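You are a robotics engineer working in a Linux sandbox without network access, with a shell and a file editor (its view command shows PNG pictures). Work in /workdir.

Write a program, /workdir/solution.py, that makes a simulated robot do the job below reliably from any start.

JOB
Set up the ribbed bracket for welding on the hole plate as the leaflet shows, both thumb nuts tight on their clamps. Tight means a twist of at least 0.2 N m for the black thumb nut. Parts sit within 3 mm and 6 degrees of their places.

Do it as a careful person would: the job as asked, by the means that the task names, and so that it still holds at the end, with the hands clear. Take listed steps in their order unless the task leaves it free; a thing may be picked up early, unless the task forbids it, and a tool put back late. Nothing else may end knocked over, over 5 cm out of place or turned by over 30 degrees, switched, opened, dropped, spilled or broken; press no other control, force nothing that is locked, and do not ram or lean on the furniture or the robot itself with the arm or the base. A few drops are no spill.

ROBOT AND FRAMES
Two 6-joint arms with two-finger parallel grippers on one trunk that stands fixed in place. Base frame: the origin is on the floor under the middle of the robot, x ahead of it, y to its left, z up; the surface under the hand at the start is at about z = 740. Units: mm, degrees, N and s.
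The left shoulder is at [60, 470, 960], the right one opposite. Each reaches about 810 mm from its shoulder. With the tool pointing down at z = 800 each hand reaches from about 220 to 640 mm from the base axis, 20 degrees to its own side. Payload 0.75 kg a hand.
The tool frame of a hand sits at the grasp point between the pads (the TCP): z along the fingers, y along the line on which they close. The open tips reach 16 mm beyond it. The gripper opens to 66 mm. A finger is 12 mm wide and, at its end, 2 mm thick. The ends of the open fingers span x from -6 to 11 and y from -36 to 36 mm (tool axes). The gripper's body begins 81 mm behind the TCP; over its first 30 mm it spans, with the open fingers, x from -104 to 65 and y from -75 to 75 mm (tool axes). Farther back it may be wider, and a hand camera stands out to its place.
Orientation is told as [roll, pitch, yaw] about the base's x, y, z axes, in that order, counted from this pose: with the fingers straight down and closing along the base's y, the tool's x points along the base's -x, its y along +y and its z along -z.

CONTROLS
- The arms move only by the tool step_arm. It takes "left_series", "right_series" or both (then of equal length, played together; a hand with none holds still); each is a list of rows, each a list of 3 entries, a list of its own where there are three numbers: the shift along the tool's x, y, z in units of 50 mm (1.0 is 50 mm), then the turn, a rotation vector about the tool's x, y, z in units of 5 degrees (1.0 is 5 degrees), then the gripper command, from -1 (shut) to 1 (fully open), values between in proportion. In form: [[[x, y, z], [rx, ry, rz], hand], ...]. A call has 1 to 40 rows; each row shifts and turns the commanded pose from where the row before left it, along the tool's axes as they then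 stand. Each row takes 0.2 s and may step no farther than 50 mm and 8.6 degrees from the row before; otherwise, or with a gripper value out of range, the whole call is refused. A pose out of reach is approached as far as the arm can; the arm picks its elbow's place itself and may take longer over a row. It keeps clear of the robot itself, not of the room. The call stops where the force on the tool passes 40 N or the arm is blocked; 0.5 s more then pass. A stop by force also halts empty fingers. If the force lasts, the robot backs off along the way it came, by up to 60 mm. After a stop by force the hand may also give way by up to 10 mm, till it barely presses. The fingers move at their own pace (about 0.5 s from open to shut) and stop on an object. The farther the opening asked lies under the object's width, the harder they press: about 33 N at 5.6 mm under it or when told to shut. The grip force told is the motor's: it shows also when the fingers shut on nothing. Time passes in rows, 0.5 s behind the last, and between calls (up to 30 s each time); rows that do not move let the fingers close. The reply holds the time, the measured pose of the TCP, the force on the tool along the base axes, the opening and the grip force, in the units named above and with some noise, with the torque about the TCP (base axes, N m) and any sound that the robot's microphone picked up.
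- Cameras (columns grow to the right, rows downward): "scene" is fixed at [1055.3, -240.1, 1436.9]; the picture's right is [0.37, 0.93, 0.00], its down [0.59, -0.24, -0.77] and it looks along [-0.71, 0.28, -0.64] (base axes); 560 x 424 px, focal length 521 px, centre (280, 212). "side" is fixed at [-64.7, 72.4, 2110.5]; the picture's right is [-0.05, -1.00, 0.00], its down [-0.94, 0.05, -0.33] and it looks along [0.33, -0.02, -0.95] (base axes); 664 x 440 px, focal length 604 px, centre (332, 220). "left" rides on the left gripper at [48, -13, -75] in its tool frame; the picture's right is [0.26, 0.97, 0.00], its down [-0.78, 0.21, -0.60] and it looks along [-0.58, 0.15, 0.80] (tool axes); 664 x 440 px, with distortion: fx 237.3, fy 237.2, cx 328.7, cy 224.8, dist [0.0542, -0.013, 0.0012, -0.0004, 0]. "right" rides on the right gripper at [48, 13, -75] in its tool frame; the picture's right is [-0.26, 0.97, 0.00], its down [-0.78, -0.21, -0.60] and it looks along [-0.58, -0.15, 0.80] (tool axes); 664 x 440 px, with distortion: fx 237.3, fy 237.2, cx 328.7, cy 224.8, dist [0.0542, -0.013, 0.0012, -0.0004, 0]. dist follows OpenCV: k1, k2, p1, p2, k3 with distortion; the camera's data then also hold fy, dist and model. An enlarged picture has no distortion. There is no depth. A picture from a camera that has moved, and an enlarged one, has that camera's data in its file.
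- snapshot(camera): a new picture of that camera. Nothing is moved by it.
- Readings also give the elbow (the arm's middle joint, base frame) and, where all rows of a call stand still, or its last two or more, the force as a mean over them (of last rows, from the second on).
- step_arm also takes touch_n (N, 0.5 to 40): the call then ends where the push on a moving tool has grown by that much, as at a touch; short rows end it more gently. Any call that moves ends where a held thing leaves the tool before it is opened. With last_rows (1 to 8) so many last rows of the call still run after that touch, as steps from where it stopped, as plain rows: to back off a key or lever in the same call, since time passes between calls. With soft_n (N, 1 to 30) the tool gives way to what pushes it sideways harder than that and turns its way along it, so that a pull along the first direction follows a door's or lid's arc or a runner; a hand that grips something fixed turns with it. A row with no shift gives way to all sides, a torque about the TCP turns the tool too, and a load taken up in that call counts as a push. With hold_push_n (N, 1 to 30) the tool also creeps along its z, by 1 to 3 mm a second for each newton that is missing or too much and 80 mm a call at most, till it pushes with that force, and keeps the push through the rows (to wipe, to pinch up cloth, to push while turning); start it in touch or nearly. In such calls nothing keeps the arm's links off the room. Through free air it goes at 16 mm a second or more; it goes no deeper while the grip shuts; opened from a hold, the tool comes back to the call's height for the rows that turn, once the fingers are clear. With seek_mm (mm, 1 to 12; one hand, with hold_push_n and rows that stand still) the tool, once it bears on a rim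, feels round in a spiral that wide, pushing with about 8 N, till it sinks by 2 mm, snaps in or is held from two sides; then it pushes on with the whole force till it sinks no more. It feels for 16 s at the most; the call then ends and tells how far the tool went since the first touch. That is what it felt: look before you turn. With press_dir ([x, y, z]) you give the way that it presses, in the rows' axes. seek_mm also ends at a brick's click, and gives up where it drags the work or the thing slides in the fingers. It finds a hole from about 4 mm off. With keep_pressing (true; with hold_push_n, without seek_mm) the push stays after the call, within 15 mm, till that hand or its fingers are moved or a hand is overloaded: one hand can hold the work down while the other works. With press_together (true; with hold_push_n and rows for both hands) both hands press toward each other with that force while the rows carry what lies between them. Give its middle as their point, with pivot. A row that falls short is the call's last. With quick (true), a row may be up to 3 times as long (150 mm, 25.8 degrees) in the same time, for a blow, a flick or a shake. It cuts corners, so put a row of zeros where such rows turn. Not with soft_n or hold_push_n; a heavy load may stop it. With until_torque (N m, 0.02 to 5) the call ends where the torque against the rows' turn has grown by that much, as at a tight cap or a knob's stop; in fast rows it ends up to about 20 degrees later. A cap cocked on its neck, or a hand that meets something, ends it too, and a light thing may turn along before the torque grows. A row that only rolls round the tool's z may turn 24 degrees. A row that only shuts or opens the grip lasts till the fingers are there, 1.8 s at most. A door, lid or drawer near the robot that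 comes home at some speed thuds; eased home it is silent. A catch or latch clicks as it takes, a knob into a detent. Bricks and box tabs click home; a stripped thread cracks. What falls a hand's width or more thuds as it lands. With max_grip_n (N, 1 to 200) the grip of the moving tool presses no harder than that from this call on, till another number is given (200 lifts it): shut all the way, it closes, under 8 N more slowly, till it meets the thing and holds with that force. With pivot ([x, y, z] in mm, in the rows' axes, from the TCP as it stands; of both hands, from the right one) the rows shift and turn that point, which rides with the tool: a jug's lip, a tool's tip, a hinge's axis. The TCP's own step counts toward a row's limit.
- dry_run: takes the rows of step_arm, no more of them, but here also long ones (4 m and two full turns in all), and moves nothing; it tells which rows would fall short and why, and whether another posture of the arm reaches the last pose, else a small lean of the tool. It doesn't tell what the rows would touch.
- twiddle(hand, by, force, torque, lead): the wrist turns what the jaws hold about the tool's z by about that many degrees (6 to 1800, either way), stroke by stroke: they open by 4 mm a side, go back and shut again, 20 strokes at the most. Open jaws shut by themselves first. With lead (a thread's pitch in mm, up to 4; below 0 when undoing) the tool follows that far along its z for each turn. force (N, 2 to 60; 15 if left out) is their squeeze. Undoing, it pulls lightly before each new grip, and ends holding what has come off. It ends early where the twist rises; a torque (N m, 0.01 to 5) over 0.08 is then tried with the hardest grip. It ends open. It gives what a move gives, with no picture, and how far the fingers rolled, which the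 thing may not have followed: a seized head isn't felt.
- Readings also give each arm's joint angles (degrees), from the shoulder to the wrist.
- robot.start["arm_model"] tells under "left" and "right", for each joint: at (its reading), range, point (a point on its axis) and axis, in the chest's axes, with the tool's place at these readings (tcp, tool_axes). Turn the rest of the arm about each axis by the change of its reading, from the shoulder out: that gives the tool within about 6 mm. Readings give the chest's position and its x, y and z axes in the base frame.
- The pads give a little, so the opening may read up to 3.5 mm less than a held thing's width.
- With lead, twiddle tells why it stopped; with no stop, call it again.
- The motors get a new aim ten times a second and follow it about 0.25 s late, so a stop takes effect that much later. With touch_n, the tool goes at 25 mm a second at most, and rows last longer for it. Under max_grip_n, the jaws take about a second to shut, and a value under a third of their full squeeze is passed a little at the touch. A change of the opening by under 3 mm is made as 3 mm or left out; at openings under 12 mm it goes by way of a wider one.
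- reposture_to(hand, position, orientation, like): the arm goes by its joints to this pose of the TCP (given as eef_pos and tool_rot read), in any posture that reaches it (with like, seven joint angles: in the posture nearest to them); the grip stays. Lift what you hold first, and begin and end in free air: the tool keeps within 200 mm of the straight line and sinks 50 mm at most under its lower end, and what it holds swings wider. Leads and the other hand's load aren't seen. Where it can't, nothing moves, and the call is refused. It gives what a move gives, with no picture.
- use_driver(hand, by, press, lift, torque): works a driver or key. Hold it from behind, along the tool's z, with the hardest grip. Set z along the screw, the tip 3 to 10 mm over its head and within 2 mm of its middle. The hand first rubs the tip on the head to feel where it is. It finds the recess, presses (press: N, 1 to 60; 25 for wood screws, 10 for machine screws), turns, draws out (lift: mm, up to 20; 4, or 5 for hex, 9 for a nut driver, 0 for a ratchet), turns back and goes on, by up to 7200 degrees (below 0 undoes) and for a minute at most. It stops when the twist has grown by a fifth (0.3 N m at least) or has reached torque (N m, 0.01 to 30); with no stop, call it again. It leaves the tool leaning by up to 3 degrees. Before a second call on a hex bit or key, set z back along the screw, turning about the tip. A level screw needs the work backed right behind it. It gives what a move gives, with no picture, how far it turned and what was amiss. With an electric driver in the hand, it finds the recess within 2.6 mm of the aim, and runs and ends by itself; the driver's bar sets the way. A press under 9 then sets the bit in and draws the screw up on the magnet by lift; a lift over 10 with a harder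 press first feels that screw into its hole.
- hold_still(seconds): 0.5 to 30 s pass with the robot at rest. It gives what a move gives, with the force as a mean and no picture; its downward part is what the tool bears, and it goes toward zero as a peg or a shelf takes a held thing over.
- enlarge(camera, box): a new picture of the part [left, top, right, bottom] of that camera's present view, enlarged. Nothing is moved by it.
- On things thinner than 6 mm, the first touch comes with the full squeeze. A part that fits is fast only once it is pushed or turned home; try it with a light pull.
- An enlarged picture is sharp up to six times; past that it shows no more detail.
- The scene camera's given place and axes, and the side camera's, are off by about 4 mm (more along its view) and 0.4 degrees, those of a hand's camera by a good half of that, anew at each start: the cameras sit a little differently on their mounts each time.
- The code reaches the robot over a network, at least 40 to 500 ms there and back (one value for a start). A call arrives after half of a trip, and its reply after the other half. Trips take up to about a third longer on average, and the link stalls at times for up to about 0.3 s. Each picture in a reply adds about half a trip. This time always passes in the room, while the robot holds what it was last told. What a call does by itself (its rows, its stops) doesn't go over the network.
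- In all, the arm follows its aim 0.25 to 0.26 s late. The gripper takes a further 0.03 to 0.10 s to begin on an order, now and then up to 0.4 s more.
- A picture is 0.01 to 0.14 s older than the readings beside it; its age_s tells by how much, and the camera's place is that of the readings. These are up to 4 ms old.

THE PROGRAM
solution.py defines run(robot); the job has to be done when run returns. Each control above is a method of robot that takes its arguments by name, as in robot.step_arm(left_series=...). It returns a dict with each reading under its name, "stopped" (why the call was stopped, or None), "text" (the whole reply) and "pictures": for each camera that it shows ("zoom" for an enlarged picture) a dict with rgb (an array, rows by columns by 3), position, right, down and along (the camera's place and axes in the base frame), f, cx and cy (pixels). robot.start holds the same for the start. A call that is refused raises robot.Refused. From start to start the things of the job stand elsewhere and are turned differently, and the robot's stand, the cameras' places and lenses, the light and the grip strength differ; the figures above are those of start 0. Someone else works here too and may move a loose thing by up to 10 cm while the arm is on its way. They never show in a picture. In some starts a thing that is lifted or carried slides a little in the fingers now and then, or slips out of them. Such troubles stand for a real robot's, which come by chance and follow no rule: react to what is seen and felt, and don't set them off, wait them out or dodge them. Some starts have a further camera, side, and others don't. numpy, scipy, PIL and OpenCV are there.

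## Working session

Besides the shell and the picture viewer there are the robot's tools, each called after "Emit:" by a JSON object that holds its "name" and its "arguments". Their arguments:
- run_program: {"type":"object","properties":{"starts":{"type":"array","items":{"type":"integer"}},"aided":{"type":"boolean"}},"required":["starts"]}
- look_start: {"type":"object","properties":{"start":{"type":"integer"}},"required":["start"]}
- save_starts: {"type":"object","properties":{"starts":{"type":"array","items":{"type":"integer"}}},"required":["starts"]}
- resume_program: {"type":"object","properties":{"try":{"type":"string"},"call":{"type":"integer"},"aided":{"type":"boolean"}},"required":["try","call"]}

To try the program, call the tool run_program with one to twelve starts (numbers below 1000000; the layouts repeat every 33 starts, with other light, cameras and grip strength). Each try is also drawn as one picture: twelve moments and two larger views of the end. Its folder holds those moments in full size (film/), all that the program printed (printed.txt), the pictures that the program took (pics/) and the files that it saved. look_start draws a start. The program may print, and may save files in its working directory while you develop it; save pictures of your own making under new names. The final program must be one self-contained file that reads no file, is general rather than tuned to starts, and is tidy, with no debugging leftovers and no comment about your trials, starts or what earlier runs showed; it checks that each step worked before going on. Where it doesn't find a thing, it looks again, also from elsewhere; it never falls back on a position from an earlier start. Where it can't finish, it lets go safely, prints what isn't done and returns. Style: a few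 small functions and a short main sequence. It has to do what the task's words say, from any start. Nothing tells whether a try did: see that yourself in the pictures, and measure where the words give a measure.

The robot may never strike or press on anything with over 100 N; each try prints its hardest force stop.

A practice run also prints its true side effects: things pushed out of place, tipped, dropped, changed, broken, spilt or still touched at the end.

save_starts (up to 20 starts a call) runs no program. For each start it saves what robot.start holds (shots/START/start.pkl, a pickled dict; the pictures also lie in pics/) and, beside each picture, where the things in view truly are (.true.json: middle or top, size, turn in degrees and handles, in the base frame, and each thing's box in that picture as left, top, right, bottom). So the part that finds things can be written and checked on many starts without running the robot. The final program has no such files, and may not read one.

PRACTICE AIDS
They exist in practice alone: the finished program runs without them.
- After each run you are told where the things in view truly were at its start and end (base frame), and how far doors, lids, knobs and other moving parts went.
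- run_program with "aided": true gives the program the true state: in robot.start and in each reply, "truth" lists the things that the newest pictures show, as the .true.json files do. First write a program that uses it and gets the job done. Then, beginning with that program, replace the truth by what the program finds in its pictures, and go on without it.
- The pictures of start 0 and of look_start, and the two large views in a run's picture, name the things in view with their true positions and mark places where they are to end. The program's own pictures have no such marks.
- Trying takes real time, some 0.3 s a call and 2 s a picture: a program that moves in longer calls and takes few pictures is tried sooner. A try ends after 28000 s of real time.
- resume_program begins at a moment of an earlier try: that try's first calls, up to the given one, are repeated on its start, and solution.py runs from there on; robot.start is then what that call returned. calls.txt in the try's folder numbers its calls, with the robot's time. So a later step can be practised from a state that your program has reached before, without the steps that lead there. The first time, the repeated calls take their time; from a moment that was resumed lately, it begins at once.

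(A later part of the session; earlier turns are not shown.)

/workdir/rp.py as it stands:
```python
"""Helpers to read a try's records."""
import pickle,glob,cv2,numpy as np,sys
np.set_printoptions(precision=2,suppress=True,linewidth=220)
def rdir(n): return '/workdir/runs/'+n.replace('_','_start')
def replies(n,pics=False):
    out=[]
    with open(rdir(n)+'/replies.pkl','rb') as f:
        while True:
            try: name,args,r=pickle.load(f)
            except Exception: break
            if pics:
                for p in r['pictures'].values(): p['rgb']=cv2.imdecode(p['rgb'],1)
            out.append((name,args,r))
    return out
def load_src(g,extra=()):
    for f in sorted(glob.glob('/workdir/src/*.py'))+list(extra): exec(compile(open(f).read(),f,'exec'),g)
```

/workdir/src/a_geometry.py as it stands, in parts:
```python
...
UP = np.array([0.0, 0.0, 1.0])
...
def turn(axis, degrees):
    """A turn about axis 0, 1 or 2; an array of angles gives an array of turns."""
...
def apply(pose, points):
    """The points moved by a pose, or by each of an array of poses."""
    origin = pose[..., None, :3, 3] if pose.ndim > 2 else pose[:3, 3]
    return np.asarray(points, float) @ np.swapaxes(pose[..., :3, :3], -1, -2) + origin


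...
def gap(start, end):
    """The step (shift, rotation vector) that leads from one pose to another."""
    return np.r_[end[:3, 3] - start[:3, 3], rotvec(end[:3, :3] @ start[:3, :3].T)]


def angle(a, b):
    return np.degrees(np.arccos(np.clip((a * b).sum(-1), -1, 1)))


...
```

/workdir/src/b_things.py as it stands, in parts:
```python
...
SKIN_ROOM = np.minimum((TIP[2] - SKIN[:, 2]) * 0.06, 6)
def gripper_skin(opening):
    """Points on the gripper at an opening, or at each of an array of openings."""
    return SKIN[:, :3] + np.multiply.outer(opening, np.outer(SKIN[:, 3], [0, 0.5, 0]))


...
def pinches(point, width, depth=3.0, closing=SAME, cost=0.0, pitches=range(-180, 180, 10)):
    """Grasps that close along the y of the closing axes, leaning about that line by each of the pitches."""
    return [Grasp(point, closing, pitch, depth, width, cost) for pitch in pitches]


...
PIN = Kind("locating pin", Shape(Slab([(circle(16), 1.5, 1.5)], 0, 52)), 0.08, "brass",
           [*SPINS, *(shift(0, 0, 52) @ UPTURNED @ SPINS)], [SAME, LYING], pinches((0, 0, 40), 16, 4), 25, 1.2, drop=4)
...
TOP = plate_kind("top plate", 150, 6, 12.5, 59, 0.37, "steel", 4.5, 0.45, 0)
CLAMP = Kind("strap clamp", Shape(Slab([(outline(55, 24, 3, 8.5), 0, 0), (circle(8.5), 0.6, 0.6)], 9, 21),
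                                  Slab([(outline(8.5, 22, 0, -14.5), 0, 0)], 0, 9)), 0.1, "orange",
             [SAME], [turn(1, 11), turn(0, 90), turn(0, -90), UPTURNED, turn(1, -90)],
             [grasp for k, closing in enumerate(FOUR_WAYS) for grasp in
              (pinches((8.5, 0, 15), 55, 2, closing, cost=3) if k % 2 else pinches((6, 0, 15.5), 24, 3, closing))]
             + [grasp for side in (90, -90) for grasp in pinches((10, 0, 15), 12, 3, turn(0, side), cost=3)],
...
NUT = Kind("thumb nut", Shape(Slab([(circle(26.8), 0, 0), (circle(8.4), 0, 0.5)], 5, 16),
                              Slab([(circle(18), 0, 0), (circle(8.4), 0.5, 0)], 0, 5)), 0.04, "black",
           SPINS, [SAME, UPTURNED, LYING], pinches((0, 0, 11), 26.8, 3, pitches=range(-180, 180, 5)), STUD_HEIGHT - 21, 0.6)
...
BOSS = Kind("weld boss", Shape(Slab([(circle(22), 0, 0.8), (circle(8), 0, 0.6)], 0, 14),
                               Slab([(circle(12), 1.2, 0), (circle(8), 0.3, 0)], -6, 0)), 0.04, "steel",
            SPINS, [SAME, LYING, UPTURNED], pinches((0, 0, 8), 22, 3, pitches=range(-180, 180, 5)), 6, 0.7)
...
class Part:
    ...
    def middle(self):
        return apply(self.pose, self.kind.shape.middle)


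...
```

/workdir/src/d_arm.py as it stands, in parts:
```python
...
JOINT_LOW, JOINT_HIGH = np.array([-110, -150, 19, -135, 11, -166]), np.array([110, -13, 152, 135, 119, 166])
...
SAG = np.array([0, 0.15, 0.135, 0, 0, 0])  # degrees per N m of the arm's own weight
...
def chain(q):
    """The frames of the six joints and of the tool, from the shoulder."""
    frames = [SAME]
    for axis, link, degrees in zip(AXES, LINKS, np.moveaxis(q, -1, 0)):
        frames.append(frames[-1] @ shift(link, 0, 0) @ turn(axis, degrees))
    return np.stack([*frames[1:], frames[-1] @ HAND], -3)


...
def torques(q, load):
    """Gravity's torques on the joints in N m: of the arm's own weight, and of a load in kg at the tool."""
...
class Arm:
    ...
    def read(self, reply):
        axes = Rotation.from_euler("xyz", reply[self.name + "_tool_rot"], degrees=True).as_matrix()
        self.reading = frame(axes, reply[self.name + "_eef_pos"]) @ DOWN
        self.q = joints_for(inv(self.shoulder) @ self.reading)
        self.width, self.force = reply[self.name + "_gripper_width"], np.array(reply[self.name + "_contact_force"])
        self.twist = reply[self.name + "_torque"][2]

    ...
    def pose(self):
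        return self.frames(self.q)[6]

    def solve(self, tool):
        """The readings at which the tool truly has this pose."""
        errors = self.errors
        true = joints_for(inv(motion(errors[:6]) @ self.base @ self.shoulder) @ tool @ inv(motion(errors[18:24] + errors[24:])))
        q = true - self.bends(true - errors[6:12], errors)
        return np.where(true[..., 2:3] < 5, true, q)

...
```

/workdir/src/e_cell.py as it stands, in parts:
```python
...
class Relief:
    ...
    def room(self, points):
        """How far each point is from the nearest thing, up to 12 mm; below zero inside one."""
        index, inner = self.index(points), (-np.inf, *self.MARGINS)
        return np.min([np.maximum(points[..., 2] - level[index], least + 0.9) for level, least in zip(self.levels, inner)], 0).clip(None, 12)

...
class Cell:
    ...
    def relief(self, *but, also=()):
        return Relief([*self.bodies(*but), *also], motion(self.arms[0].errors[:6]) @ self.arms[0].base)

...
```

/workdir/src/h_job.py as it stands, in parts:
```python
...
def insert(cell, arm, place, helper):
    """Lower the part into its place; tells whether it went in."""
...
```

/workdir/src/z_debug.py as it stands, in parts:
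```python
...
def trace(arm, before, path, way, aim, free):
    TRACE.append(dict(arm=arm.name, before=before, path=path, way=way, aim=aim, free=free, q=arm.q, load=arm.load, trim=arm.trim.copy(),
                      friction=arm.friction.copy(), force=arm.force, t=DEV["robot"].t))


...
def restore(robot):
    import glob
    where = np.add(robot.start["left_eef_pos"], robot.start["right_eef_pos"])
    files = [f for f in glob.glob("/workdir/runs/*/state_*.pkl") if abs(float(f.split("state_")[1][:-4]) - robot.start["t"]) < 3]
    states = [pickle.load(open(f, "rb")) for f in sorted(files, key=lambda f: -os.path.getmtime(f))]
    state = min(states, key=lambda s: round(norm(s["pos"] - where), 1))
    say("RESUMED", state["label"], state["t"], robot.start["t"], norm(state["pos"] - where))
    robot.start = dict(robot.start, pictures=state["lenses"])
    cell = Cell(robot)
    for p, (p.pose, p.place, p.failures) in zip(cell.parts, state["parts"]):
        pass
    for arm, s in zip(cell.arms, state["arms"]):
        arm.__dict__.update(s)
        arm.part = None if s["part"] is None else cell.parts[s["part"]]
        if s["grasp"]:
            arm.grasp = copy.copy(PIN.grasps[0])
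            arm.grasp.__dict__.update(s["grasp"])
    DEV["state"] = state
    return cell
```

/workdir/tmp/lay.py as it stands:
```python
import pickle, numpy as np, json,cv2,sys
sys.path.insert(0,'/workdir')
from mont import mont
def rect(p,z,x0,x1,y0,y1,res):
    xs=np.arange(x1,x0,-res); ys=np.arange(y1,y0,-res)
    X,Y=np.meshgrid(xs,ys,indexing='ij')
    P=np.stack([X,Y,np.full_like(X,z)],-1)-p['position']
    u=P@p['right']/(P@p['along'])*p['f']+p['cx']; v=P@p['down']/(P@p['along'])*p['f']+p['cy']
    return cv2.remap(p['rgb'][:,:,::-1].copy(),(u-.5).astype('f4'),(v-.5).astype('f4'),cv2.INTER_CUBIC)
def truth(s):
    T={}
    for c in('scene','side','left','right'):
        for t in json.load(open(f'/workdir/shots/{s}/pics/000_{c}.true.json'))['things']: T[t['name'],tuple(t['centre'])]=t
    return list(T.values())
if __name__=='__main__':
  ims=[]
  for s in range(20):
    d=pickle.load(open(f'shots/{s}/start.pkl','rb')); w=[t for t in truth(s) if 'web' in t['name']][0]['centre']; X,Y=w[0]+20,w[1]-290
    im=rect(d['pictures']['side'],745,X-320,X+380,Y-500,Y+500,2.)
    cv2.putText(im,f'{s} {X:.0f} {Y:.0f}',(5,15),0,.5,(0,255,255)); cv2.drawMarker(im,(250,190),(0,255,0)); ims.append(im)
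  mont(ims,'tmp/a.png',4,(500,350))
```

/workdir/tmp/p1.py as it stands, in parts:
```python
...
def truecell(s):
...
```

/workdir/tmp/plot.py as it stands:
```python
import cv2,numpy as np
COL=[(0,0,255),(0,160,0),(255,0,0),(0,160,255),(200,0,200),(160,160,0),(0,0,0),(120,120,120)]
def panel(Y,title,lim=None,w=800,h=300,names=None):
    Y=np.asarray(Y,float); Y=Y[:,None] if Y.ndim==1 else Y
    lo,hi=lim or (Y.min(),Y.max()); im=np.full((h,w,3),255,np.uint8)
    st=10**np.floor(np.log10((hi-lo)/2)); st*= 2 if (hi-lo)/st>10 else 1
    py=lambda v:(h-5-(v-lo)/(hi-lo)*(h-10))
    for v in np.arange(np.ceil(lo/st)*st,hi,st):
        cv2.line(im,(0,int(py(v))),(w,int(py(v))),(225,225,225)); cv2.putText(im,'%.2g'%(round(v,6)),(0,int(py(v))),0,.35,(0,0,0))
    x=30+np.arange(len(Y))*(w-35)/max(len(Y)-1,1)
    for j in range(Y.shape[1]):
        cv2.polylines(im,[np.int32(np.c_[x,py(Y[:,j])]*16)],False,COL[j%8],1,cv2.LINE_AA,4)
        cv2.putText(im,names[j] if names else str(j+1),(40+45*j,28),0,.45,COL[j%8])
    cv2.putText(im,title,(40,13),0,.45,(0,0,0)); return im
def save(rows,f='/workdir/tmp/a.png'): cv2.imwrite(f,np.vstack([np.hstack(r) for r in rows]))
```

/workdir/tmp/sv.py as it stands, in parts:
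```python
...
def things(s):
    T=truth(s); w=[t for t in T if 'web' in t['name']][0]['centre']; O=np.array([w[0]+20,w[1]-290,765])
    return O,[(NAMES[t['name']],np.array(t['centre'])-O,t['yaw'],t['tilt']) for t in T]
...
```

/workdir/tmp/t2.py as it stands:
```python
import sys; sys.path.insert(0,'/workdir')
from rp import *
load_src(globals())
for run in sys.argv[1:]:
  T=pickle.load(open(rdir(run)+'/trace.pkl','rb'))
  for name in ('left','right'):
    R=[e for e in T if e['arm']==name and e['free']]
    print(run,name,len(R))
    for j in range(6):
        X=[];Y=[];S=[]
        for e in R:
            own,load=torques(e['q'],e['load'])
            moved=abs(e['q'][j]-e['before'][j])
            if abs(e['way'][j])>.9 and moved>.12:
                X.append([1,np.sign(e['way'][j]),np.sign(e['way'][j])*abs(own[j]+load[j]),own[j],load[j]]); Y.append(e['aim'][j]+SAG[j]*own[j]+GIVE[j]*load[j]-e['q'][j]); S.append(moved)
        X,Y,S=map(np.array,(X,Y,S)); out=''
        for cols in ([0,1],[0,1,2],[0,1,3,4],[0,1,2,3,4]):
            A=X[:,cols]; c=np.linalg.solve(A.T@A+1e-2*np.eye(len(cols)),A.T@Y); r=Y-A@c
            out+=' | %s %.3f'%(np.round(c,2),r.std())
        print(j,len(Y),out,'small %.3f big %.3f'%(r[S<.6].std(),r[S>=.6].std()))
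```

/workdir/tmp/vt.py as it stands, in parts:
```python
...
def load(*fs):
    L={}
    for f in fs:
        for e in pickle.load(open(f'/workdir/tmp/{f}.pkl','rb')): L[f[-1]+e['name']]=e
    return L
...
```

```bash
cd /workdir; export OMP_NUM_THREADS=1; cat > tmp/t3.py <<'EOF'
import sys; sys.path.insert(0,'/workdir')
from rp import *
O=[o for f in glob.glob('runs/%s_*/land.pkl'%sys.argv[1]) for o in pickle.load(open(f,'rb'))]
for m in sorted({o[0] for o in O}):
    R=np.array([o[1] for o in O if o[0]==m]); print('mode',m,len(R))
    for k in range(R.shape[1]):
        l=np.linalg.norm(R[:,k,:2],axis=1); print('  ',k,'lat rms %.2f p90 %.2f'%(np.sqrt((l**2).mean()),np.percentile(l,90)),'mean',R[:,k].mean(0),'std',R[:,k].std(0))
EOF
python3 tmp/t3.py 022; tail -qn2 runs/022_*/log.txt; python3 tmp/t2.py 022_0 022_33 2>&1 | grep -v -i "Warn\|ret = \|arrmean\|rcount" | cut -c1-150
```

```text
mode 0 32
   0 lat rms 1.01 p90 1.72 mean [ 0.09 -0.05  0.27  0.03 -0.    0.03] std [0.68 0.74 1.68 0.14 0.16 0.16]
   1 lat rms 0.88 p90 1.52 mean [ 0.11  0.    0.47  0.01 -0.03  0.  ] std [0.59 0.64 1.32 0.16 0.16 0.14]
   2 lat rms 0.81 p90 1.23 mean [-0.06 -0.06  0.14 -0.02  0.01 -0.02] std [0.53 0.6  1.19 0.14 0.12 0.11]
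mode 1 32
   0 lat rms 0.95 p90 1.27 mean [ 0.14 -0.08  0.79 -0.01 -0.05  0.01] std [0.71 0.61 1.27 0.15 0.17 0.2 ]
   1 lat rms 0.71 p90 1.11 mean [-0.02 -0.01  0.21  0.01 -0.   -0.  ] std [0.53 0.48 1.18 0.09 0.11 0.16]
   2 lat rms 0.85 p90 1.20 mean [-0.   -0.02  0.22 -0.01 -0.01 -0.04] std [0.56 0.63 1.34 0.16 0.15 0.17]
mode 2 32
   0 lat rms 0.95 p90 1.32 mean [ 0.27 -0.08  0.63 -0.04 -0.03  0.03] std [0.6  0.67 2.05 0.17 0.16 0.14]
   1 lat rms 0.91 p90 1.33 mean [ 0.11 -0.11 -0.32 -0.02 -0.02 -0.01] std [0.6  0.66 1.4  0.14 0.12 0.14]
   2 lat rms 1.00 p90 1.36 mean [ 0.01 -0.16  0.5  -0.03  0.   -0.03] std [0.73 0.66 1.39 0.14 0.13 0.14]
mode 3 32
   0 lat rms 0.97 p90 1.32 mean [ 0.16  0.14 -0.58  0.02  0.01  0.03] std [0.67 0.66 1.69 0.13 0.14 0.16]
   1 lat rms 1.00 p90 1.43 mean [ 0.09  0.11  0.28  0.03 -0.01 -0.02] std [0.57 0.81 1.63 0.14 0.14 0.13]
   2 lat rms 1.29 p90 1.86 mean [-0.05 -0.05 -0.39 -0.04  0.03  0.  ] std [0.85 0.97 1.85 0.15 0.18 0.15]
mode 4 32
   0 lat rms 1.15 p90 1.61 mean [-0.32 -0.01 -1.31  0.01  0.06 -0.07] std [0.76 0.81 2.04 0.22 0.21 0.12]
   1 lat rms 1.03 p90 1.59 mean [ 0.06  0.16  0.78  0.04 -0.03  0.02] std [0.56 0.85 1.29 0.19 0.17 0.15]
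   2 lat rms 1.09 p90 1.60 mean [-0.42 -0.11 -2.21 -0.03  0.1   0.01] std [0.84 0.56 1.63 0.18 0.18 0.13]
[170 t377 cpu2] [ 0.09  0.05 -0.39 -0.09  0.2   0.03] [1.25 0.99 1.19 0.77 1.3  1.74]
[170 t377 cpu2] end
[170 t360 cpu2] [-0.13  0.22 -0.44  0.05  0.23 -0.2 ] [1.56 0.99 0.91 0.96 1.16 1.8 ]
[170 t360 cpu2] end
[170 t344 cpu2] [-0.02 -0.18  0.07  0.01  0.02 -0.01] [1.31 1.   1.01 0.82 0.88 1.67]
[170 t344 cpu2] end
[170 t357 cpu3] [ 0.09 -0.42  0.42  0.03 -0.06 -0.03] [1.47 0.9  0.84 0.96 0.5  1.65]
[170 t357 cpu3] end
022_0 left 168
0 61  | [0.1  0.12] 0.073 | [0.1  0.12 0.  ] 0.073 | [0.1  0.12 0.   0.  ] 0.073 | [0.1  0.12 0.   0.   0.  ] 0.073 small 0.075 big 0.068
1 130  | [0.03 0.82] 0.138 | [ 0.03  1.05 -0.03] 0.138 | [-0.35  0.82  0.05  0.  ] 0.137 | [-0.43  1.16 -0.04  0.06  0.  ] 0.135 small 0.126 big 0.146
2 141  | [-0.24  0.33] 0.311 | [-0.24  1.66 -0.37] 0.310 | [ 0.12  0.33 -0.1   0.  ] 0.311 | [-0.17  1.64 -0.37 -0.02  0.  ] 0.310 small 0.236 big 0.3
3 106  | [-0.07  0.09] 0.188 | [-0.07  0.06  0.32] 0.187 | [-0.09  0.08 -0.44  0.  ] 0.182 | [-0.09  0.07  0.08 -0.42  0.  ] 0.181 small 0.175 big 0.1
4 146  | [0.09 0.14] 0.237 | [ 0.09  0.14 -0.04] 0.237 | [ 0.1   0.14 -0.09  0.  ] 0.237 | [ 0.1   0.15 -0.07 -0.11  0.  ] 0.237 small 0.233 big 0.228
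5 114  | [0.07 0.06] 0.264 | [ 0.07  0.06 -0.  ] 0.264 | [ 0.07  0.06 -0.    0.  ] 0.264 | [ 0.07  0.06 -0.   -0.    0.  ] 0.264 small 0.202 big 0.311
022_0 right 0
Traceback (most recent call last):
  File "/workdir/tmp/t2.py", line 18, in <module>
    A=X[:,cols]; c=np.linalg.solve(A.T@A+1e-2*np.eye(len(cols)),A.T@Y); r=Y-A@c
      ~^^^^^^^^
IndexError: too many indices for array: array is 1-dimensional, but 2 were indexed
```

```bash
cd /workdir && export OMP_NUM_THREADS=1; cat > tmp/t4.py <<'EOF'
import sys; sys.path.insert(0,'/workdir'); sys.path.insert(0,'/workdir/tmp')
from rp import *
from plot import *
load_src(globals())
F0 = np.array([0.12, 0.15, 0.35, 0.12, 0.13, 0.05]); F1 = np.array([0, 0.09, 0.0, 0, 0, 0])
rows=[]
for run in sys.argv[1:]:
    T=pickle.load(open(rdir(run)+'/trace.pkl','rb')); E=[];G=[]
    for e in T:
        own,load=torques(e['q'],e['load'])
        if e['mode']==3: continue
        implied=e['q']-SAG*own+(F0+F1*abs(own))*e['way']
        E.append(e['aim']-implied); G.append(gap(chain(implied)[6],chain(e['aim'])[6]))
    E,G=np.array(E),np.array(G)
    rows.append([panel(E[:,:3],run+' joints 1-3',(-1.5,1.5),600),panel(G[:,:3],'pos',(-8,8),600),panel(G[:,3:],'rot',(-1,1),500)])
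save(rows)
EOF
python3 tmp/t4.py 022_0 022_33 022_66 022_99
```

```text
(no output)
```

View /workdir/tmp/a.png

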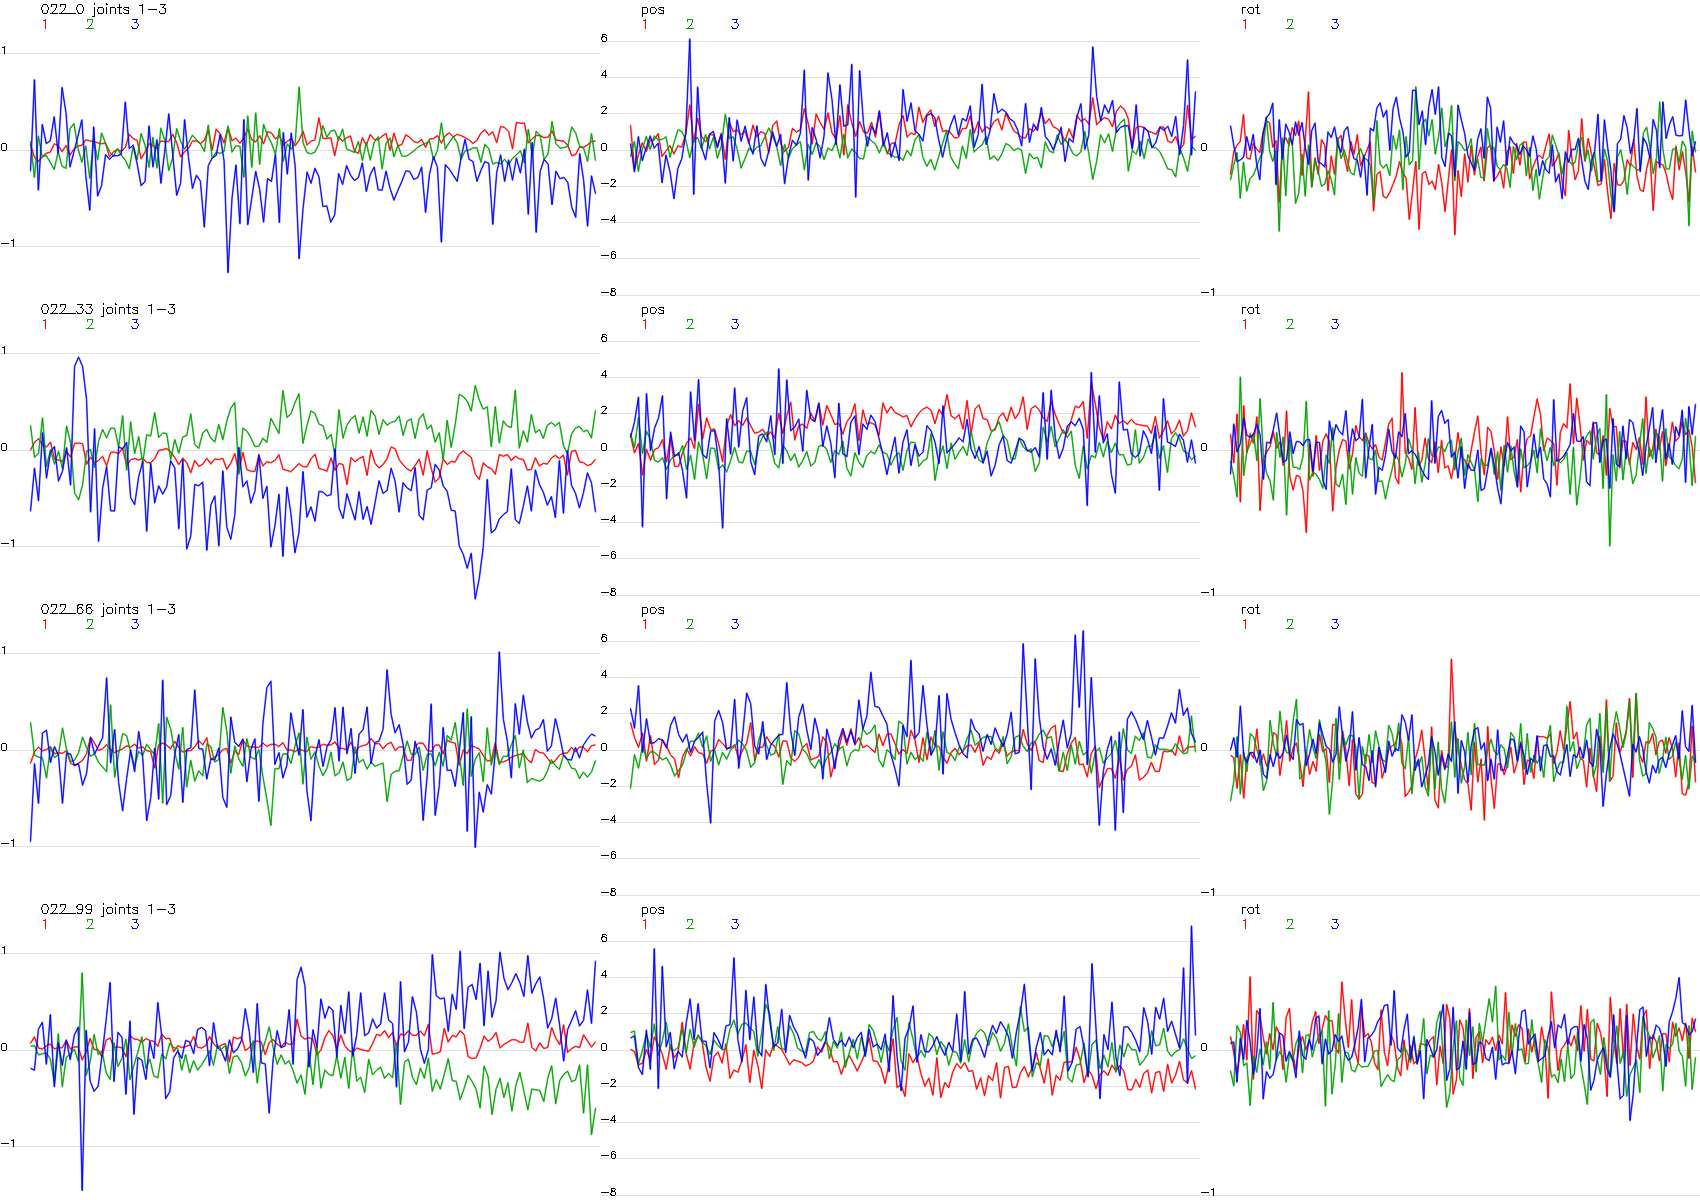

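```bash
cd /workdir && tail -32 runs/019_start0/log.txt | cut -c1-200; cat tmp/p1.py; cat tmp/sv.py | head -60
```

```text
  File "solution.py", line 1571, in run
    install(cell, kind, place)
    ~~~~~~~^^^^^^^^^^^^^^^^^^^
  File "solution.py", line 1555, in install
    advance(cell, part, place)
    ~~~~~~~^^^^^^^^^^^^^^^^^^^
  File "solution.py", line 1540, in advance
    fit_in(cell, holder, place, leg.end)
    ~~~~~~^^^^^^^^^^^^^^^^^^^^^^^^^^^^^^
  File "solution.py", line 1481, in fit_in
    hold_at(arm, place, kind.entry + 6, 0.0, tries=1, free=False)
    ~~~~~~~^^^^^^^^^^^^^^^^^^^^^^^^^^^^^^^^^^^^^^^^^^^^^^^^^^^^^^
  File "solution.py", line 1409, in hold_at
    return arm.settle(tool, within, apply(arm.hold, kind.shape.corners), **options)
           ~~~~~~~~~~^^^^^^^^^^^^^^^^^^^^^^^^^^^^^^^^^^^^^^^^^^^^^^^^^^^^^^^^^^^^^^
  File "solution.py", line 861, in settle
    self.move(tool, 8, free)
    ~~~~~~~~~^^^^^^^^^^^^^^^
  File "solution.py", line 851, in move
    self.follow(paced(path, pace), free)
    ~~~~~~~~~~~^^^^^^^^^^^^^^^^^^^^^^^^^
  File "solution.py", line 836, in follow
    self.order([*aims, aims[-1], aims[-1], self.neutral(path[-1])])
    ~~~~~~~~~~^^^^^^^^^^^^^^^^^^^^^^^^^^^^^^^^^^^^^^^^^^^^^^^^^^^^^
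  File "solution.py", line 828, in order
    self.call("step_arm", **{self.name + "_series": rows[first:first + 40]}, **options)
    ~~~~~~~~~^^^^^^^^^^^^^^^^^^^^^^^^^^^^^^^^^^^^^^^^^^^^^^^^^^^^^^^^^^^^^^^^^^^^^^^^^^
  File "solution.py", line 723, in call
    raise Mishap(f"the {self.name} arm stopped short: {reply['stopped'] or 'out of reach'}")
<run_path>.Mishap: the right arm stopped short: stopped in row 5 (right hand): the force on the tool passed its limit at 40 N (the readings are from after the stop); the commanded pose is now the meas

[226 t452 cpu56] end
exec(open('/workdir/tmp/sv.py').read())
import time
def note(*a): pass
def truecell(s):
    O,T=things(s)
    class R: start=pickle.load(open(f'/workdir/shots/{s}/start.pkl','rb'))
    cell=Cell(R)
    for a in cell.arms: a.base=shift(*-O)
    free=list(cell.parts)
    for k,c,yaw,tilt in T:
        p=[p for p in free if p.kind is k][0]; free.remove(p)
        R_=turn(2,yaw)@turn(1,tilt)
        mid=(k.shape.corners.min(0)+k.shape.corners.max(0))/2
        p.pose=shift(*c)@R_@shift(*-mid)
    return cell
if __name__=='__main__':
  for s in map(int,sys.argv[1:]):
    cell=truecell(s); out=[]
    for kind,places in LEAFLET:
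        for place in places:
            part=min((p for p in cell.parts if p.kind is kind and p.place is None),key=lambda p:p.middle[1])
            t=time.process_time(); leg,tool=plan_pick(cell,part,place,cell.arms); t=time.process_time()-t
            out.append(f"{kind.name.split()[-1 if 'plate' not in kind.name else 0]} {leg.cost:.1f}"+(f" {leg.arm.name[0]} {angle(tool[:3,2],-UP):.0f}>{angle(leg.end[:3,2],-UP):.0f}"+('' if leg.then=='fit' else ' '+leg.then.upper()) if np.isfinite(leg.cost) else '')+(f' {t:.0f}s' if t>2 else ''))
            part.pose=part.place=place
    print(s,things(s)[0][:2],' | '.join(out))
import sys; sys.path.insert(0,'/workdir'); sys.path.insert(0,'/workdir/tmp')
from rp import *
from lay import truth
load_src(globals())
NAMES={'copper backing plate':COPPER,'bracket foot plate':FOOT,'bracket top plate':TOP,'bracket web':WEB,'bracket rib':RIB,'locating pin':PIN,'weld boss':BOSS,'strap clamp':CLAMP,'black thumb nut':NUT}
def things(s):
    T=truth(s); w=[t for t in T if 'web' in t['name']][0]['centre']; O=np.array([w[0]+20,w[1]-290,765])
    return O,[(NAMES[t['name']],np.array(t['centre'])-O,t['yaw'],t['tilt']) for t in T]
def views(run,s):
    out=[]
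    for v in pickle.load(open(f'/workdir/runs/{run}_start{s}/survey.pkl','rb'))['views']:
        V=View(v['pic'],v['pose']); V.clear=v['clear']; out.append(V)
    return out
STARTS=[0,1,3,5,7,8,9,10,12,14]
```

```bash
cd /workdir && grep -n "" runs/019_start0/log.txt | sed -n '/^2[6-9][0-9]:/p;/^3[0-9][0-9]:/p' | grep -v "File\|~~\|option" | cut -c1-160 | tail -32 | head -20; python3 - <<'EOF'
import sys; sys.path.insert(0,'/workdir')
from rp import *
R=replies('019_0'); print(R[-1][2]['text'][:900])
for n,a,r in R[-9:]:
    if 'right_eef_pos' in r: print(n,r['right_eef_pos'],r['right_tool_rot'],r['right_contact_force'],r['right_gripper_width'])
EOF
```

```text
318:[218 t439 cpu55] settle right 1 1.87 [ 0.41  0.14  3.45 -0.16  0.08  0.31]
319:[219 t441 cpu55] settle right 2 1.13 [-0.02 -0.95 -0.34 -0.25 -0.    0.17]
320:[220 t443 cpu55] settle right 3 0.50 [-0.33 -0.04 -0.85  0.05  0.17 -0.02]
321:[221 t443 cpu56] register right #94 score 0.62 n668 [ 0.09 -0.05  0.02 -0.01 -0.   -0.  ]
322:[222 t443 cpu56] register left #95 score 0.55 n828 [-0.    0.03  0.03  0.03  0.01  0.01]
323:[222 t443 cpu56] held foot plate #96 score 0.68 n502 [ 0.09  0.22  0.07 -0.14  0.29  0.04]
324:[222 t443 cpu56] held foot plate #97 score 0.71 n478 [ 0.36 -0.01 -0.17  0.04  0.15  0.01]
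325:[222 t443 cpu56] lined foot plate 26 0.37 0.91
326:[222 t443 cpu56] settle right 0 4.46 [-0.32 -0.09 -8.84  0.04 -0.04 -0.02]
327:[223 t446 cpu56] settle right 1 0.98 [ 0.52  0.68  1.15  0.13 -0.21  0.06]
328:[223 t446 cpu56] insert foot plate 19.00 16.83 [-3.2 -3.  -5.2] (np.float64(0.9828899538047344), np.float64(0.32890095508616213))
329:[223 t446 cpu56] settle right 0 3.83 [ 0.52  0.68 -7.35  0.13 -0.21  0.06]
330:[224 t448 cpu56] settle right 1 1.40 [-0.65 -0.26  2.73  0.03  0.04  0.1 ]
331:[224 t448 cpu56] insert foot plate 10.50 6.77 [15.3 16.9 -8.6] (np.float64(0.8873077408978381), np.float64(0.06429784380913262))
332:[224 t448 cpu56] settle right 0 2.92 [-0.65 -0.26 -5.77  0.03  0.04  0.1 ]
333:[225 t450 cpu56] settle right 1 2.40 [-0.52 -0.36 -4.26 -0.27  0.03 -0.21]
334:[225 t450 cpu56] insert foot plate 2.00 5.30 [-7.8 -8.7 -2.6] (np.float64(1.0010669346135201), np.float64(0.4891087671275045))
335:[225 t450 cpu56] settle right 0 12.09 [-0.52 -0.36 23.74 -0.27  0.03 -0.21]
336:[226 t452 cpu56] STOPPED step_arm stopped in row 5 (right hand): the force on the tool passed its limit at 40 N (the readings are from after the stop); the 
337:[226 t452 cpu56] Traceback (most recent call last):
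t: 452.3
left_eef_pos: [270.2, 25.5, 913.7]
left_tool_rot: [43.7, -22.6, -36.3]
left_contact_force: [0.0, 2.8, -0.2]
left_torque: [0.01, 0.0, -0.01]
left_gripper_width: 65.9
left_finger_force: 0.1
left_joint angles: [80.9, 42.1, 0.0, 66.5, -43.4, 93.4, 59.8]
left_elbow: [99.0, 228.1, 1143.0]
right_eef_pos: [440.3, 58.4, 788.8]
right_tool_rot: [-0.1, 30.0, -89.8]
right_contact_force: [-6.4, -6.3, -1.1]
right_torque: [-0.14, 0.22, 0.05]
right_gripper_width: 55.8
right_finger_force: 32.7
right_joint angles: [48.4, 59.9, 0.0, 48.9, 25.5, 50.8, 125.4]
right_elbow: [251.9, -254.1, 1059.0]
right joints allow a turn about the tool's z of: [50.0, -300.0]
chest position: [0.1, 0.0, 960.0]
chest axes: [[1.0, 0.0, -0.0002], [0.0, 1.0, -0.0001], [0.0002, 0.0001, 1.0]]
stops so far: 1, the hardest at 40 N
stopped in row 5 (right hand): the force on the tool passed its limit at 40 N (the readings are f
step_arm [440.6, 59.4, 803.5] [0.5, 30.6, -89.8] [11.6, 12.7, -7.1] 55.8
step_arm [441.0, 60.5, 807.3] [0.4, 30.7, -89.7] [12.2, 13.9, -4.9] 55.8
step_arm [441.3, 59.6, 807.8] [0.6, 30.4, -89.4] [0.8, 1.7, -5.0] 55.8
step_arm [440.5, 58.8, 797.8] [0.4, 30.3, -89.6] [-3.2, -3.0, -5.2] 55.8
step_arm [441.7, 59.7, 787.7] [0.7, 30.4, -89.5] [15.3, 16.9, -8.6] 55.8
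step_arm [441.6, 59.8, 786.2] [0.7, 30.7, -89.2] [-7.8, -8.7, -2.6] 55.8
step_arm [440.3, 58.4, 788.8] [-0.1, 30.0, -89.8] [-6.4, -6.3, -1.1] 55.8
```

```bash
cd /workdir && export OMP_NUM_THREADS=1; cat tmp/p2.py; python3 - <<'EOF'
import sys; sys.path.insert(0,'/workdir')
from rp import *
R=replies('019_0'); print(R[-1][2]['stopped'])
exec(open('/workdir/tmp/sv.py').read())
for s in range(20):
    O,T=things(s); out=[]
    for k,c,yaw,tilt in T:
        b=c+O; d=min(np.hypot(b[0]-60,b[1]-470),np.hypot(b[0]-60,b[1]+470))
        if d>560 or (k is TOP and d>500): out.append('%s st(%d,%d,%d) d%d'%(k.name.split()[-1 if k is not TOP else 0],*c,d))
    f=lambda y:min(np.hypot(O[0]-60,O[1]+y-470),np.hypot(O[0]-60,O[1]+y+470))
    print(s,O[:2],'fix d %d %d %d'%(f(-125),f(0),f(125)),' | '.join(out))
EOF
```

```text
import sys; A=sys.argv; sys.argv=A[:1]
exec(open('/workdir/tmp/p1.py').read())
s=int(A[1]); n=int(A[2]); cell=truecell(s); i=0
for kind,places in LEAFLET:
    for place in places:
        part=min((p for p in cell.parts if p.kind is kind and p.place is None),key=lambda p:p.middle[1])
        if i==n:
            print(kind.name,part.middle,gap(SAME,part.pose))
            for arm in cell.arms:
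                for nm,pose in (('pick',part.pose),('put',place)):
                    c0,_=grasp_costs(arm,kind,pose,kind.grasps); rel=cell.relief(part,also=[(kind.shape,pose)])
                    c1,t=grasp_costs(arm,kind,pose,kind.grasps,rel)
                    print(arm.name,nm,np.isfinite(c0).sum(),c0.min().round(1),np.isfinite(c1).sum(),c1.min().round(1))
                    if np.isfinite(c0).any():
                        k=c0.argmin(); _,t0=grasp_costs(arm,kind,pose,kind.grasps); sk=apply(t0[k],gripper_skin(kind.grasps[k].opening)); r=rel.room(sk)-SKIN_ROOM
                        print('   best free: lean',angle(t0[k][:3,2],-UP).round(),'q',arm.solve(t0[k]).round(),'room',r.min().round(1),'at',sk[r.argmin()],SKIN[r.argmin()])
            sys.exit()
        part.pose=part.place=place; i+=1
stopped in row 5 (right hand): the force on the tool passed its limit at 40 N (the readings are from after the stop); the commanded pose is now the measured one
0 [440.  70.] fix d 562 551 469 top st(87,-326,-12) d513 | boss st(118,-20,-15) d651
1 [ 540. -130.] fix d 525 588 668 top st(184,-313,-22) d664 | rib st(58,356,5) d590 | rib st(58,312,5) d610 | rib st(58,268,5) d632 | rib st(58,224,5) d656 | pin st(-68,196,1) d577 | nut st(98,92,-17) d721
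2 [540. -30.] fix d 574 651 609 top st(128,-308,-12) d622 | rib st(58,312,5) d569 | rib st(58,268,5) d585 | rib st(58,224,5) d604 | nut st(105,102,-17) d707
3 [490.  20.] fix d 564 622 539 top st(102,-254,-13) d581 | pin st(133,462,1) d563 | boss st(138,167,-15) d634 | nut st(121,-127,-17) d659 | nut st(116,90,-17) d654
4 [540. -80.] fix d 548 618 641 top st(75,-310,-12) d560 | rib st(58,356,5) d571 | rib st(58,312,5) d588 | rib st(58,268,5) d607 | rib st(58,224,5) d629 | boss st(-110,66,-15) d587
5 [440.  70.] fix d 562 551 469 top st(75,-310,-12) d509 | pin st(193,275,1) d586 | boss st(158,61,-15) d635 | nut st(119,-11,-17) d646 | nut st(143,-225,-17) d610
6 [440.  70.] fix d 562 551 469 top st(124,-294,-12) d560 | boss st(120,-111,-15) d658
7 [440.  70.] fix d 562 551 469 top st(106,-289,-12) d546 | boss st(224,235,-15) d626
8 [540.  70.] fix d 634 624 553 top st(86,-328,-12) d604 | rib st(58,224,5) d566 | pin st(184,392,1) d664 | boss st(61,193,-10) d579 | nut st(-109,-110,-17) d567
9 [440.  70.] fix d 562 551 469 top st(75,-310,-12) d509 | pin st(146,43,1) d635 | clamp st(125,-65,-18) d686 | boss st(183,327,-15) d567
10 [490.  20.] fix d 564 622 539 top st(73,-251,-13) d556 | boss st(194,274,-15) d648
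11 [540.  20.] fix d 603 657 579 top st(83,-327,-12) d586 | rib st(58,268,5) d567 | rib st(58,224,5) d583 | clamp st(-119,4,-14) d573 | clamp st(127,-104,-18) d719 | nut st(108,41,-17) d716 | nut st(101,-168,-17) d664
12 [490.  20.] fix d 564 622 539 top st(87,-239,-14) d574 | boss st(115,103,-15) d646
13 [490.  70.] fix d 597 587 510 top st(120,-253,-13) d620 | nut st(166,-6,-17) d721
14 [590.  70.] fix d 673 664 597 top st(123,-239,-14) d719 | rib st(58,356,5) d589 | rib st(58,312,5) d594 | rib st(58,268,5) d602 | rib st(58,224,5) d613 | boss st(18,170,-15) d594 | clamp st(-141,-87,-18) d597 | pin st(-96,45,1) d560 | boss st(61,-189,-15) d687 | nut st(115,186,-17) d679
15 [490.  20.] fix d 564 622 539 top st(75,-310,-12) d536 | boss st(117,118,-15) d639 | nut st(115,-23,-17) d717
16 [490.  20.] fix d 564 622 539 top st(71,-253,-13) d554 | pin st(135,321,1) d579 | boss st(164,200,-15) d644 | nut st(130,-104,-17) d680
17 [440.  20.] fix d 526 588 500 nut st(117,-125,-17) d616
18 [440.  70.] fix d 562 551 469 top st(91,-244,-14) d556 | pin st(193,421,1) d573 | boss st(117,138,-15) d561 | nut st(120,15,-17) d631
19 [490. -80.] fix d 505 580 604 top st(101,-236,-14) d552 | rib st(58,268,5) d563 | rib st(58,224,5) d586 | pin st(115,19,1) d681
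```

```bash
cd /workdir && export OMP_NUM_THREADS=1; cat > tmp/p3.py <<'EOF'
import sys; A=sys.argv; sys.argv=A[:1]
exec(open('/workdir/tmp/p1.py').read())
JOINT_HIGH[1]=-10.5
def best(cell,part,grasps,turns):
    rel=cell.relief(part,also=[part.body]); out=[]
    for arm in cell.arms:
        tools=(part.pose@turns[:,None]@np.array([g.pose for g in grasps])).reshape(-1,4,4); op=np.tile([g.opening for g in grasps],len(turns)); idx=np.tile(np.arange(len(grasps)),len(turns))
        q=arm.solve(tools); jr=np.minimum(q-JOINT_LOW,JOINT_HIGH-q).min(1); ok=np.flatnonzero((jr>0)&(angle(tools[:,:3,2],-UP)<62))
        for k in ok:
            r=(rel.room(apply(tools[k],gripper_skin(op[k])))-SKIN_ROOM).min(); out.append((min(r,jr[k]+1),r,jr[k],arm.name,angle(tools[k,:3,2],-UP),q[k],grasps[idx[k]]))
    out.sort(key=lambda o:-o[0])
    return 'none' if not out else 'room %.1f joints %.1f %s lean %.0f q %s pt %s'%(*out[0][1:5],out[0][5].round(),out[0][6].point)
for s in range(20):
    cell=truecell(s)
    for part in cell.parts:
        b=apply(inv(cell.arms[0].base),part.middle); d=min(np.hypot(b[0]-60,b[1]-470),np.hypot(b[0]-60,b[1]+470))
        if d>645 and part.kind in (NUT,BOSS,CLAMP,PIN):
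            print(s,part.kind.name,part.middle.round(),round(d),'|',best(cell,part,part.kind.grasps,part.kind.turns))
            if part.kind is NUT:
                G=[g for z,dep in((11,3),(13,2)) for g in pinches((0,0,z),26.8,dep,pitches=np.arange(-60,60,2.5))]
                for g in G: g.opening=26.8+7
                print('      fine',best(cell,part,G,turn(2,np.arange(0,360,4))))
EOF
python3 tmp/p3.py
```

```text
0 weld boss [118. -20. -13.] 651 | room 6.0 joints 7.0 left lean 35 q [-32. -17.  38. -36.  50.  71.] pt [0. 0. 8.]
1 thumb nut [ 98.  92. -16.] 722 | room -9.3 joints 1.0 right lean 45 q [ 41. -11.  31. -30.  29.  41.] pt [ 0.  0. 11.]
      fine room -4.9 joints 0.6 right lean 45 q [ 41. -11.  30. -33.  31.  46.] pt [ 0.  0. 13.]
2 thumb nut [105. 102. -16.] 708 | room -1.7 joints 1.1 left lean 35 q [-35. -11.  26.   5.  38.  -8.] pt [ 0.  0. 11.]
      fine room 1.1 joints 1.7 left lean 35 q [-35. -12.  27.   2.  38.  -4.] pt [ 0.  0. 13.]
3 thumb nut [ 121. -127.  -16.] 660 | room 4.9 joints 6.9 right lean 30 q [ 28. -17.  37.  24.  47. -50.] pt [ 0.  0. 11.]
      fine room 4.2 joints 7.5 right lean 33 q [ 27. -18.  39.  29.  45. -57.] pt [ 0.  0. 11.]
3 thumb nut [116.  90. -16.] 654 | room 4.4 joints 10.4 left lean 30 q [-39. -20.  44.  24.  41. 133.] pt [ 0.  0. 11.]
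      fine room 2.9 joints 8.0 left lean 23 q [ -31.  -18.   36.  -11.   50. -152.] pt [ 0.  0. 13.]
5 thumb nut [119. -11. -16.] 646 | room 4.7 joints 7.1 left lean 20 q [-38. -17.  34.  -7.  53.  20.] pt [ 0.  0. 11.]
      fine room 2.9 joints 11.7 left lean 25 q [-40. -22.  45.   3.  41.  -6.] pt [ 0.  0. 11.]
6 weld boss [ 120. -111.  -13.] 659 | room 4.7 joints 13.3 right lean 45 q [ 33. -23.  57.  57.  28. -79.] pt [0. 0. 8.]
8 locating pin [184. 392.   1.] 664 | room 4.5 joints 7.2 left lean 60 q [ 13. -17.  48. -76.  49. 108.] pt [ 0.  0. 40.]
9 strap clamp [123. -66. -14.] 686 | room 4.0 joints 8.3 right lean 39 q [ 45. -18.  43. -13.  26.  19.] pt [ 6.   0.  15.5]
10 weld boss [194. 274. -13.] 648 | room 4.7 joints 6.7 left lean 20 q [-19. -17.  33.  11.  55. 147.] pt [0. 0. 8.]
11 strap clamp [ 129. -105.  -14.] 720 | room -10.3 joints 2.3 right lean 41 q [ 32. -12.  32.   3.  28. -21.] pt [ 8.5  0.  15. ]
11 thumb nut [108.  41. -16.] 716 | room -1.9 joints 2.1 left lean 45 q [-39. -12.  33.  34.  29. -47.] pt [ 0.  0. 11.]
      fine room 1.0 joints 0.4 left lean 43 q [-40. -10.  28.  30.  35. -45.] pt [ 0.  0. 13.]
11 thumb nut [ 101. -168.  -16.] 664 | room 4.9 joints 5.3 right lean 30 q [ 23. -15.  34.  26.  50. 126.] pt [ 0.  0. 11.]
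      fine room 2.9 joints 2.4 right lean 20 q [ 27. -12.  25.   6.  57. 162.] pt [ 0.  0. 11.]
12 weld boss [115. 103. -13.] 646 | room 6.0 joints 5.4 left lean 20 q [-29. -15.  30. -12.  57.  36.] pt [0. 0. 8.]
13 thumb nut [166.  -6. -16.] 721 | room 4.0 joints 2.2 left lean 45 q [-31. -12.  34. -25.  25.  33.] pt [ 0.  0. 11.]
      fine room 2.7 joints 2.1 left lean 58 q [-27. -12.  40. -76.  26.  92.] pt [ 0.  0. 13.]
14 thumb nut [115. 186. -16.] 680 | room 0.3 joints 2.2 left lean 45 q [-28. -12.  34.  49.  47. -79.] pt [ 0.  0. 11.]
      fine room 2.6 joints 2.0 left lean 45 q [-28. -12.  33.  49.  48. -80.] pt [ 0.  0. 13.]
14 weld boss [  61. -189.  -13.] 687 | room 4.9 joints 4.9 right lean 50 q [ 21. -15.  42.  60.  38. -85.] pt [0. 0. 8.]
15 thumb nut [115. -23. -16.] 718 | room 1.0 joints 0.4 right lean 40 q [ 43. -10.  27. -17.  34.  25.] pt [ 0.  0. 11.]
      fine room 2.5 joints 1.5 left lean 45 q [-45. -12.  32.  30.  29. -42.] pt [ 0.  0. 13.]
16 thumb nut [ 130. -104.  -16.] 680 | room 4.7 joints 9.0 right lean 40 q [ 35. -21.  50.  -6.  20.   8.] pt [ 0.  0. 11.]
      fine room 2.9 joints 9.8 right lean 35 q [ 34. -20.  44.   3.  30.  -5.] pt [ 0.  0. 13.]
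19 locating pin [115.  19.   1.] 681 | room 4.9 joints 8.2 right lean 40 q [ 30. -18.  38.  37.  42. -61.] pt [ 0.  0. 40.]
```

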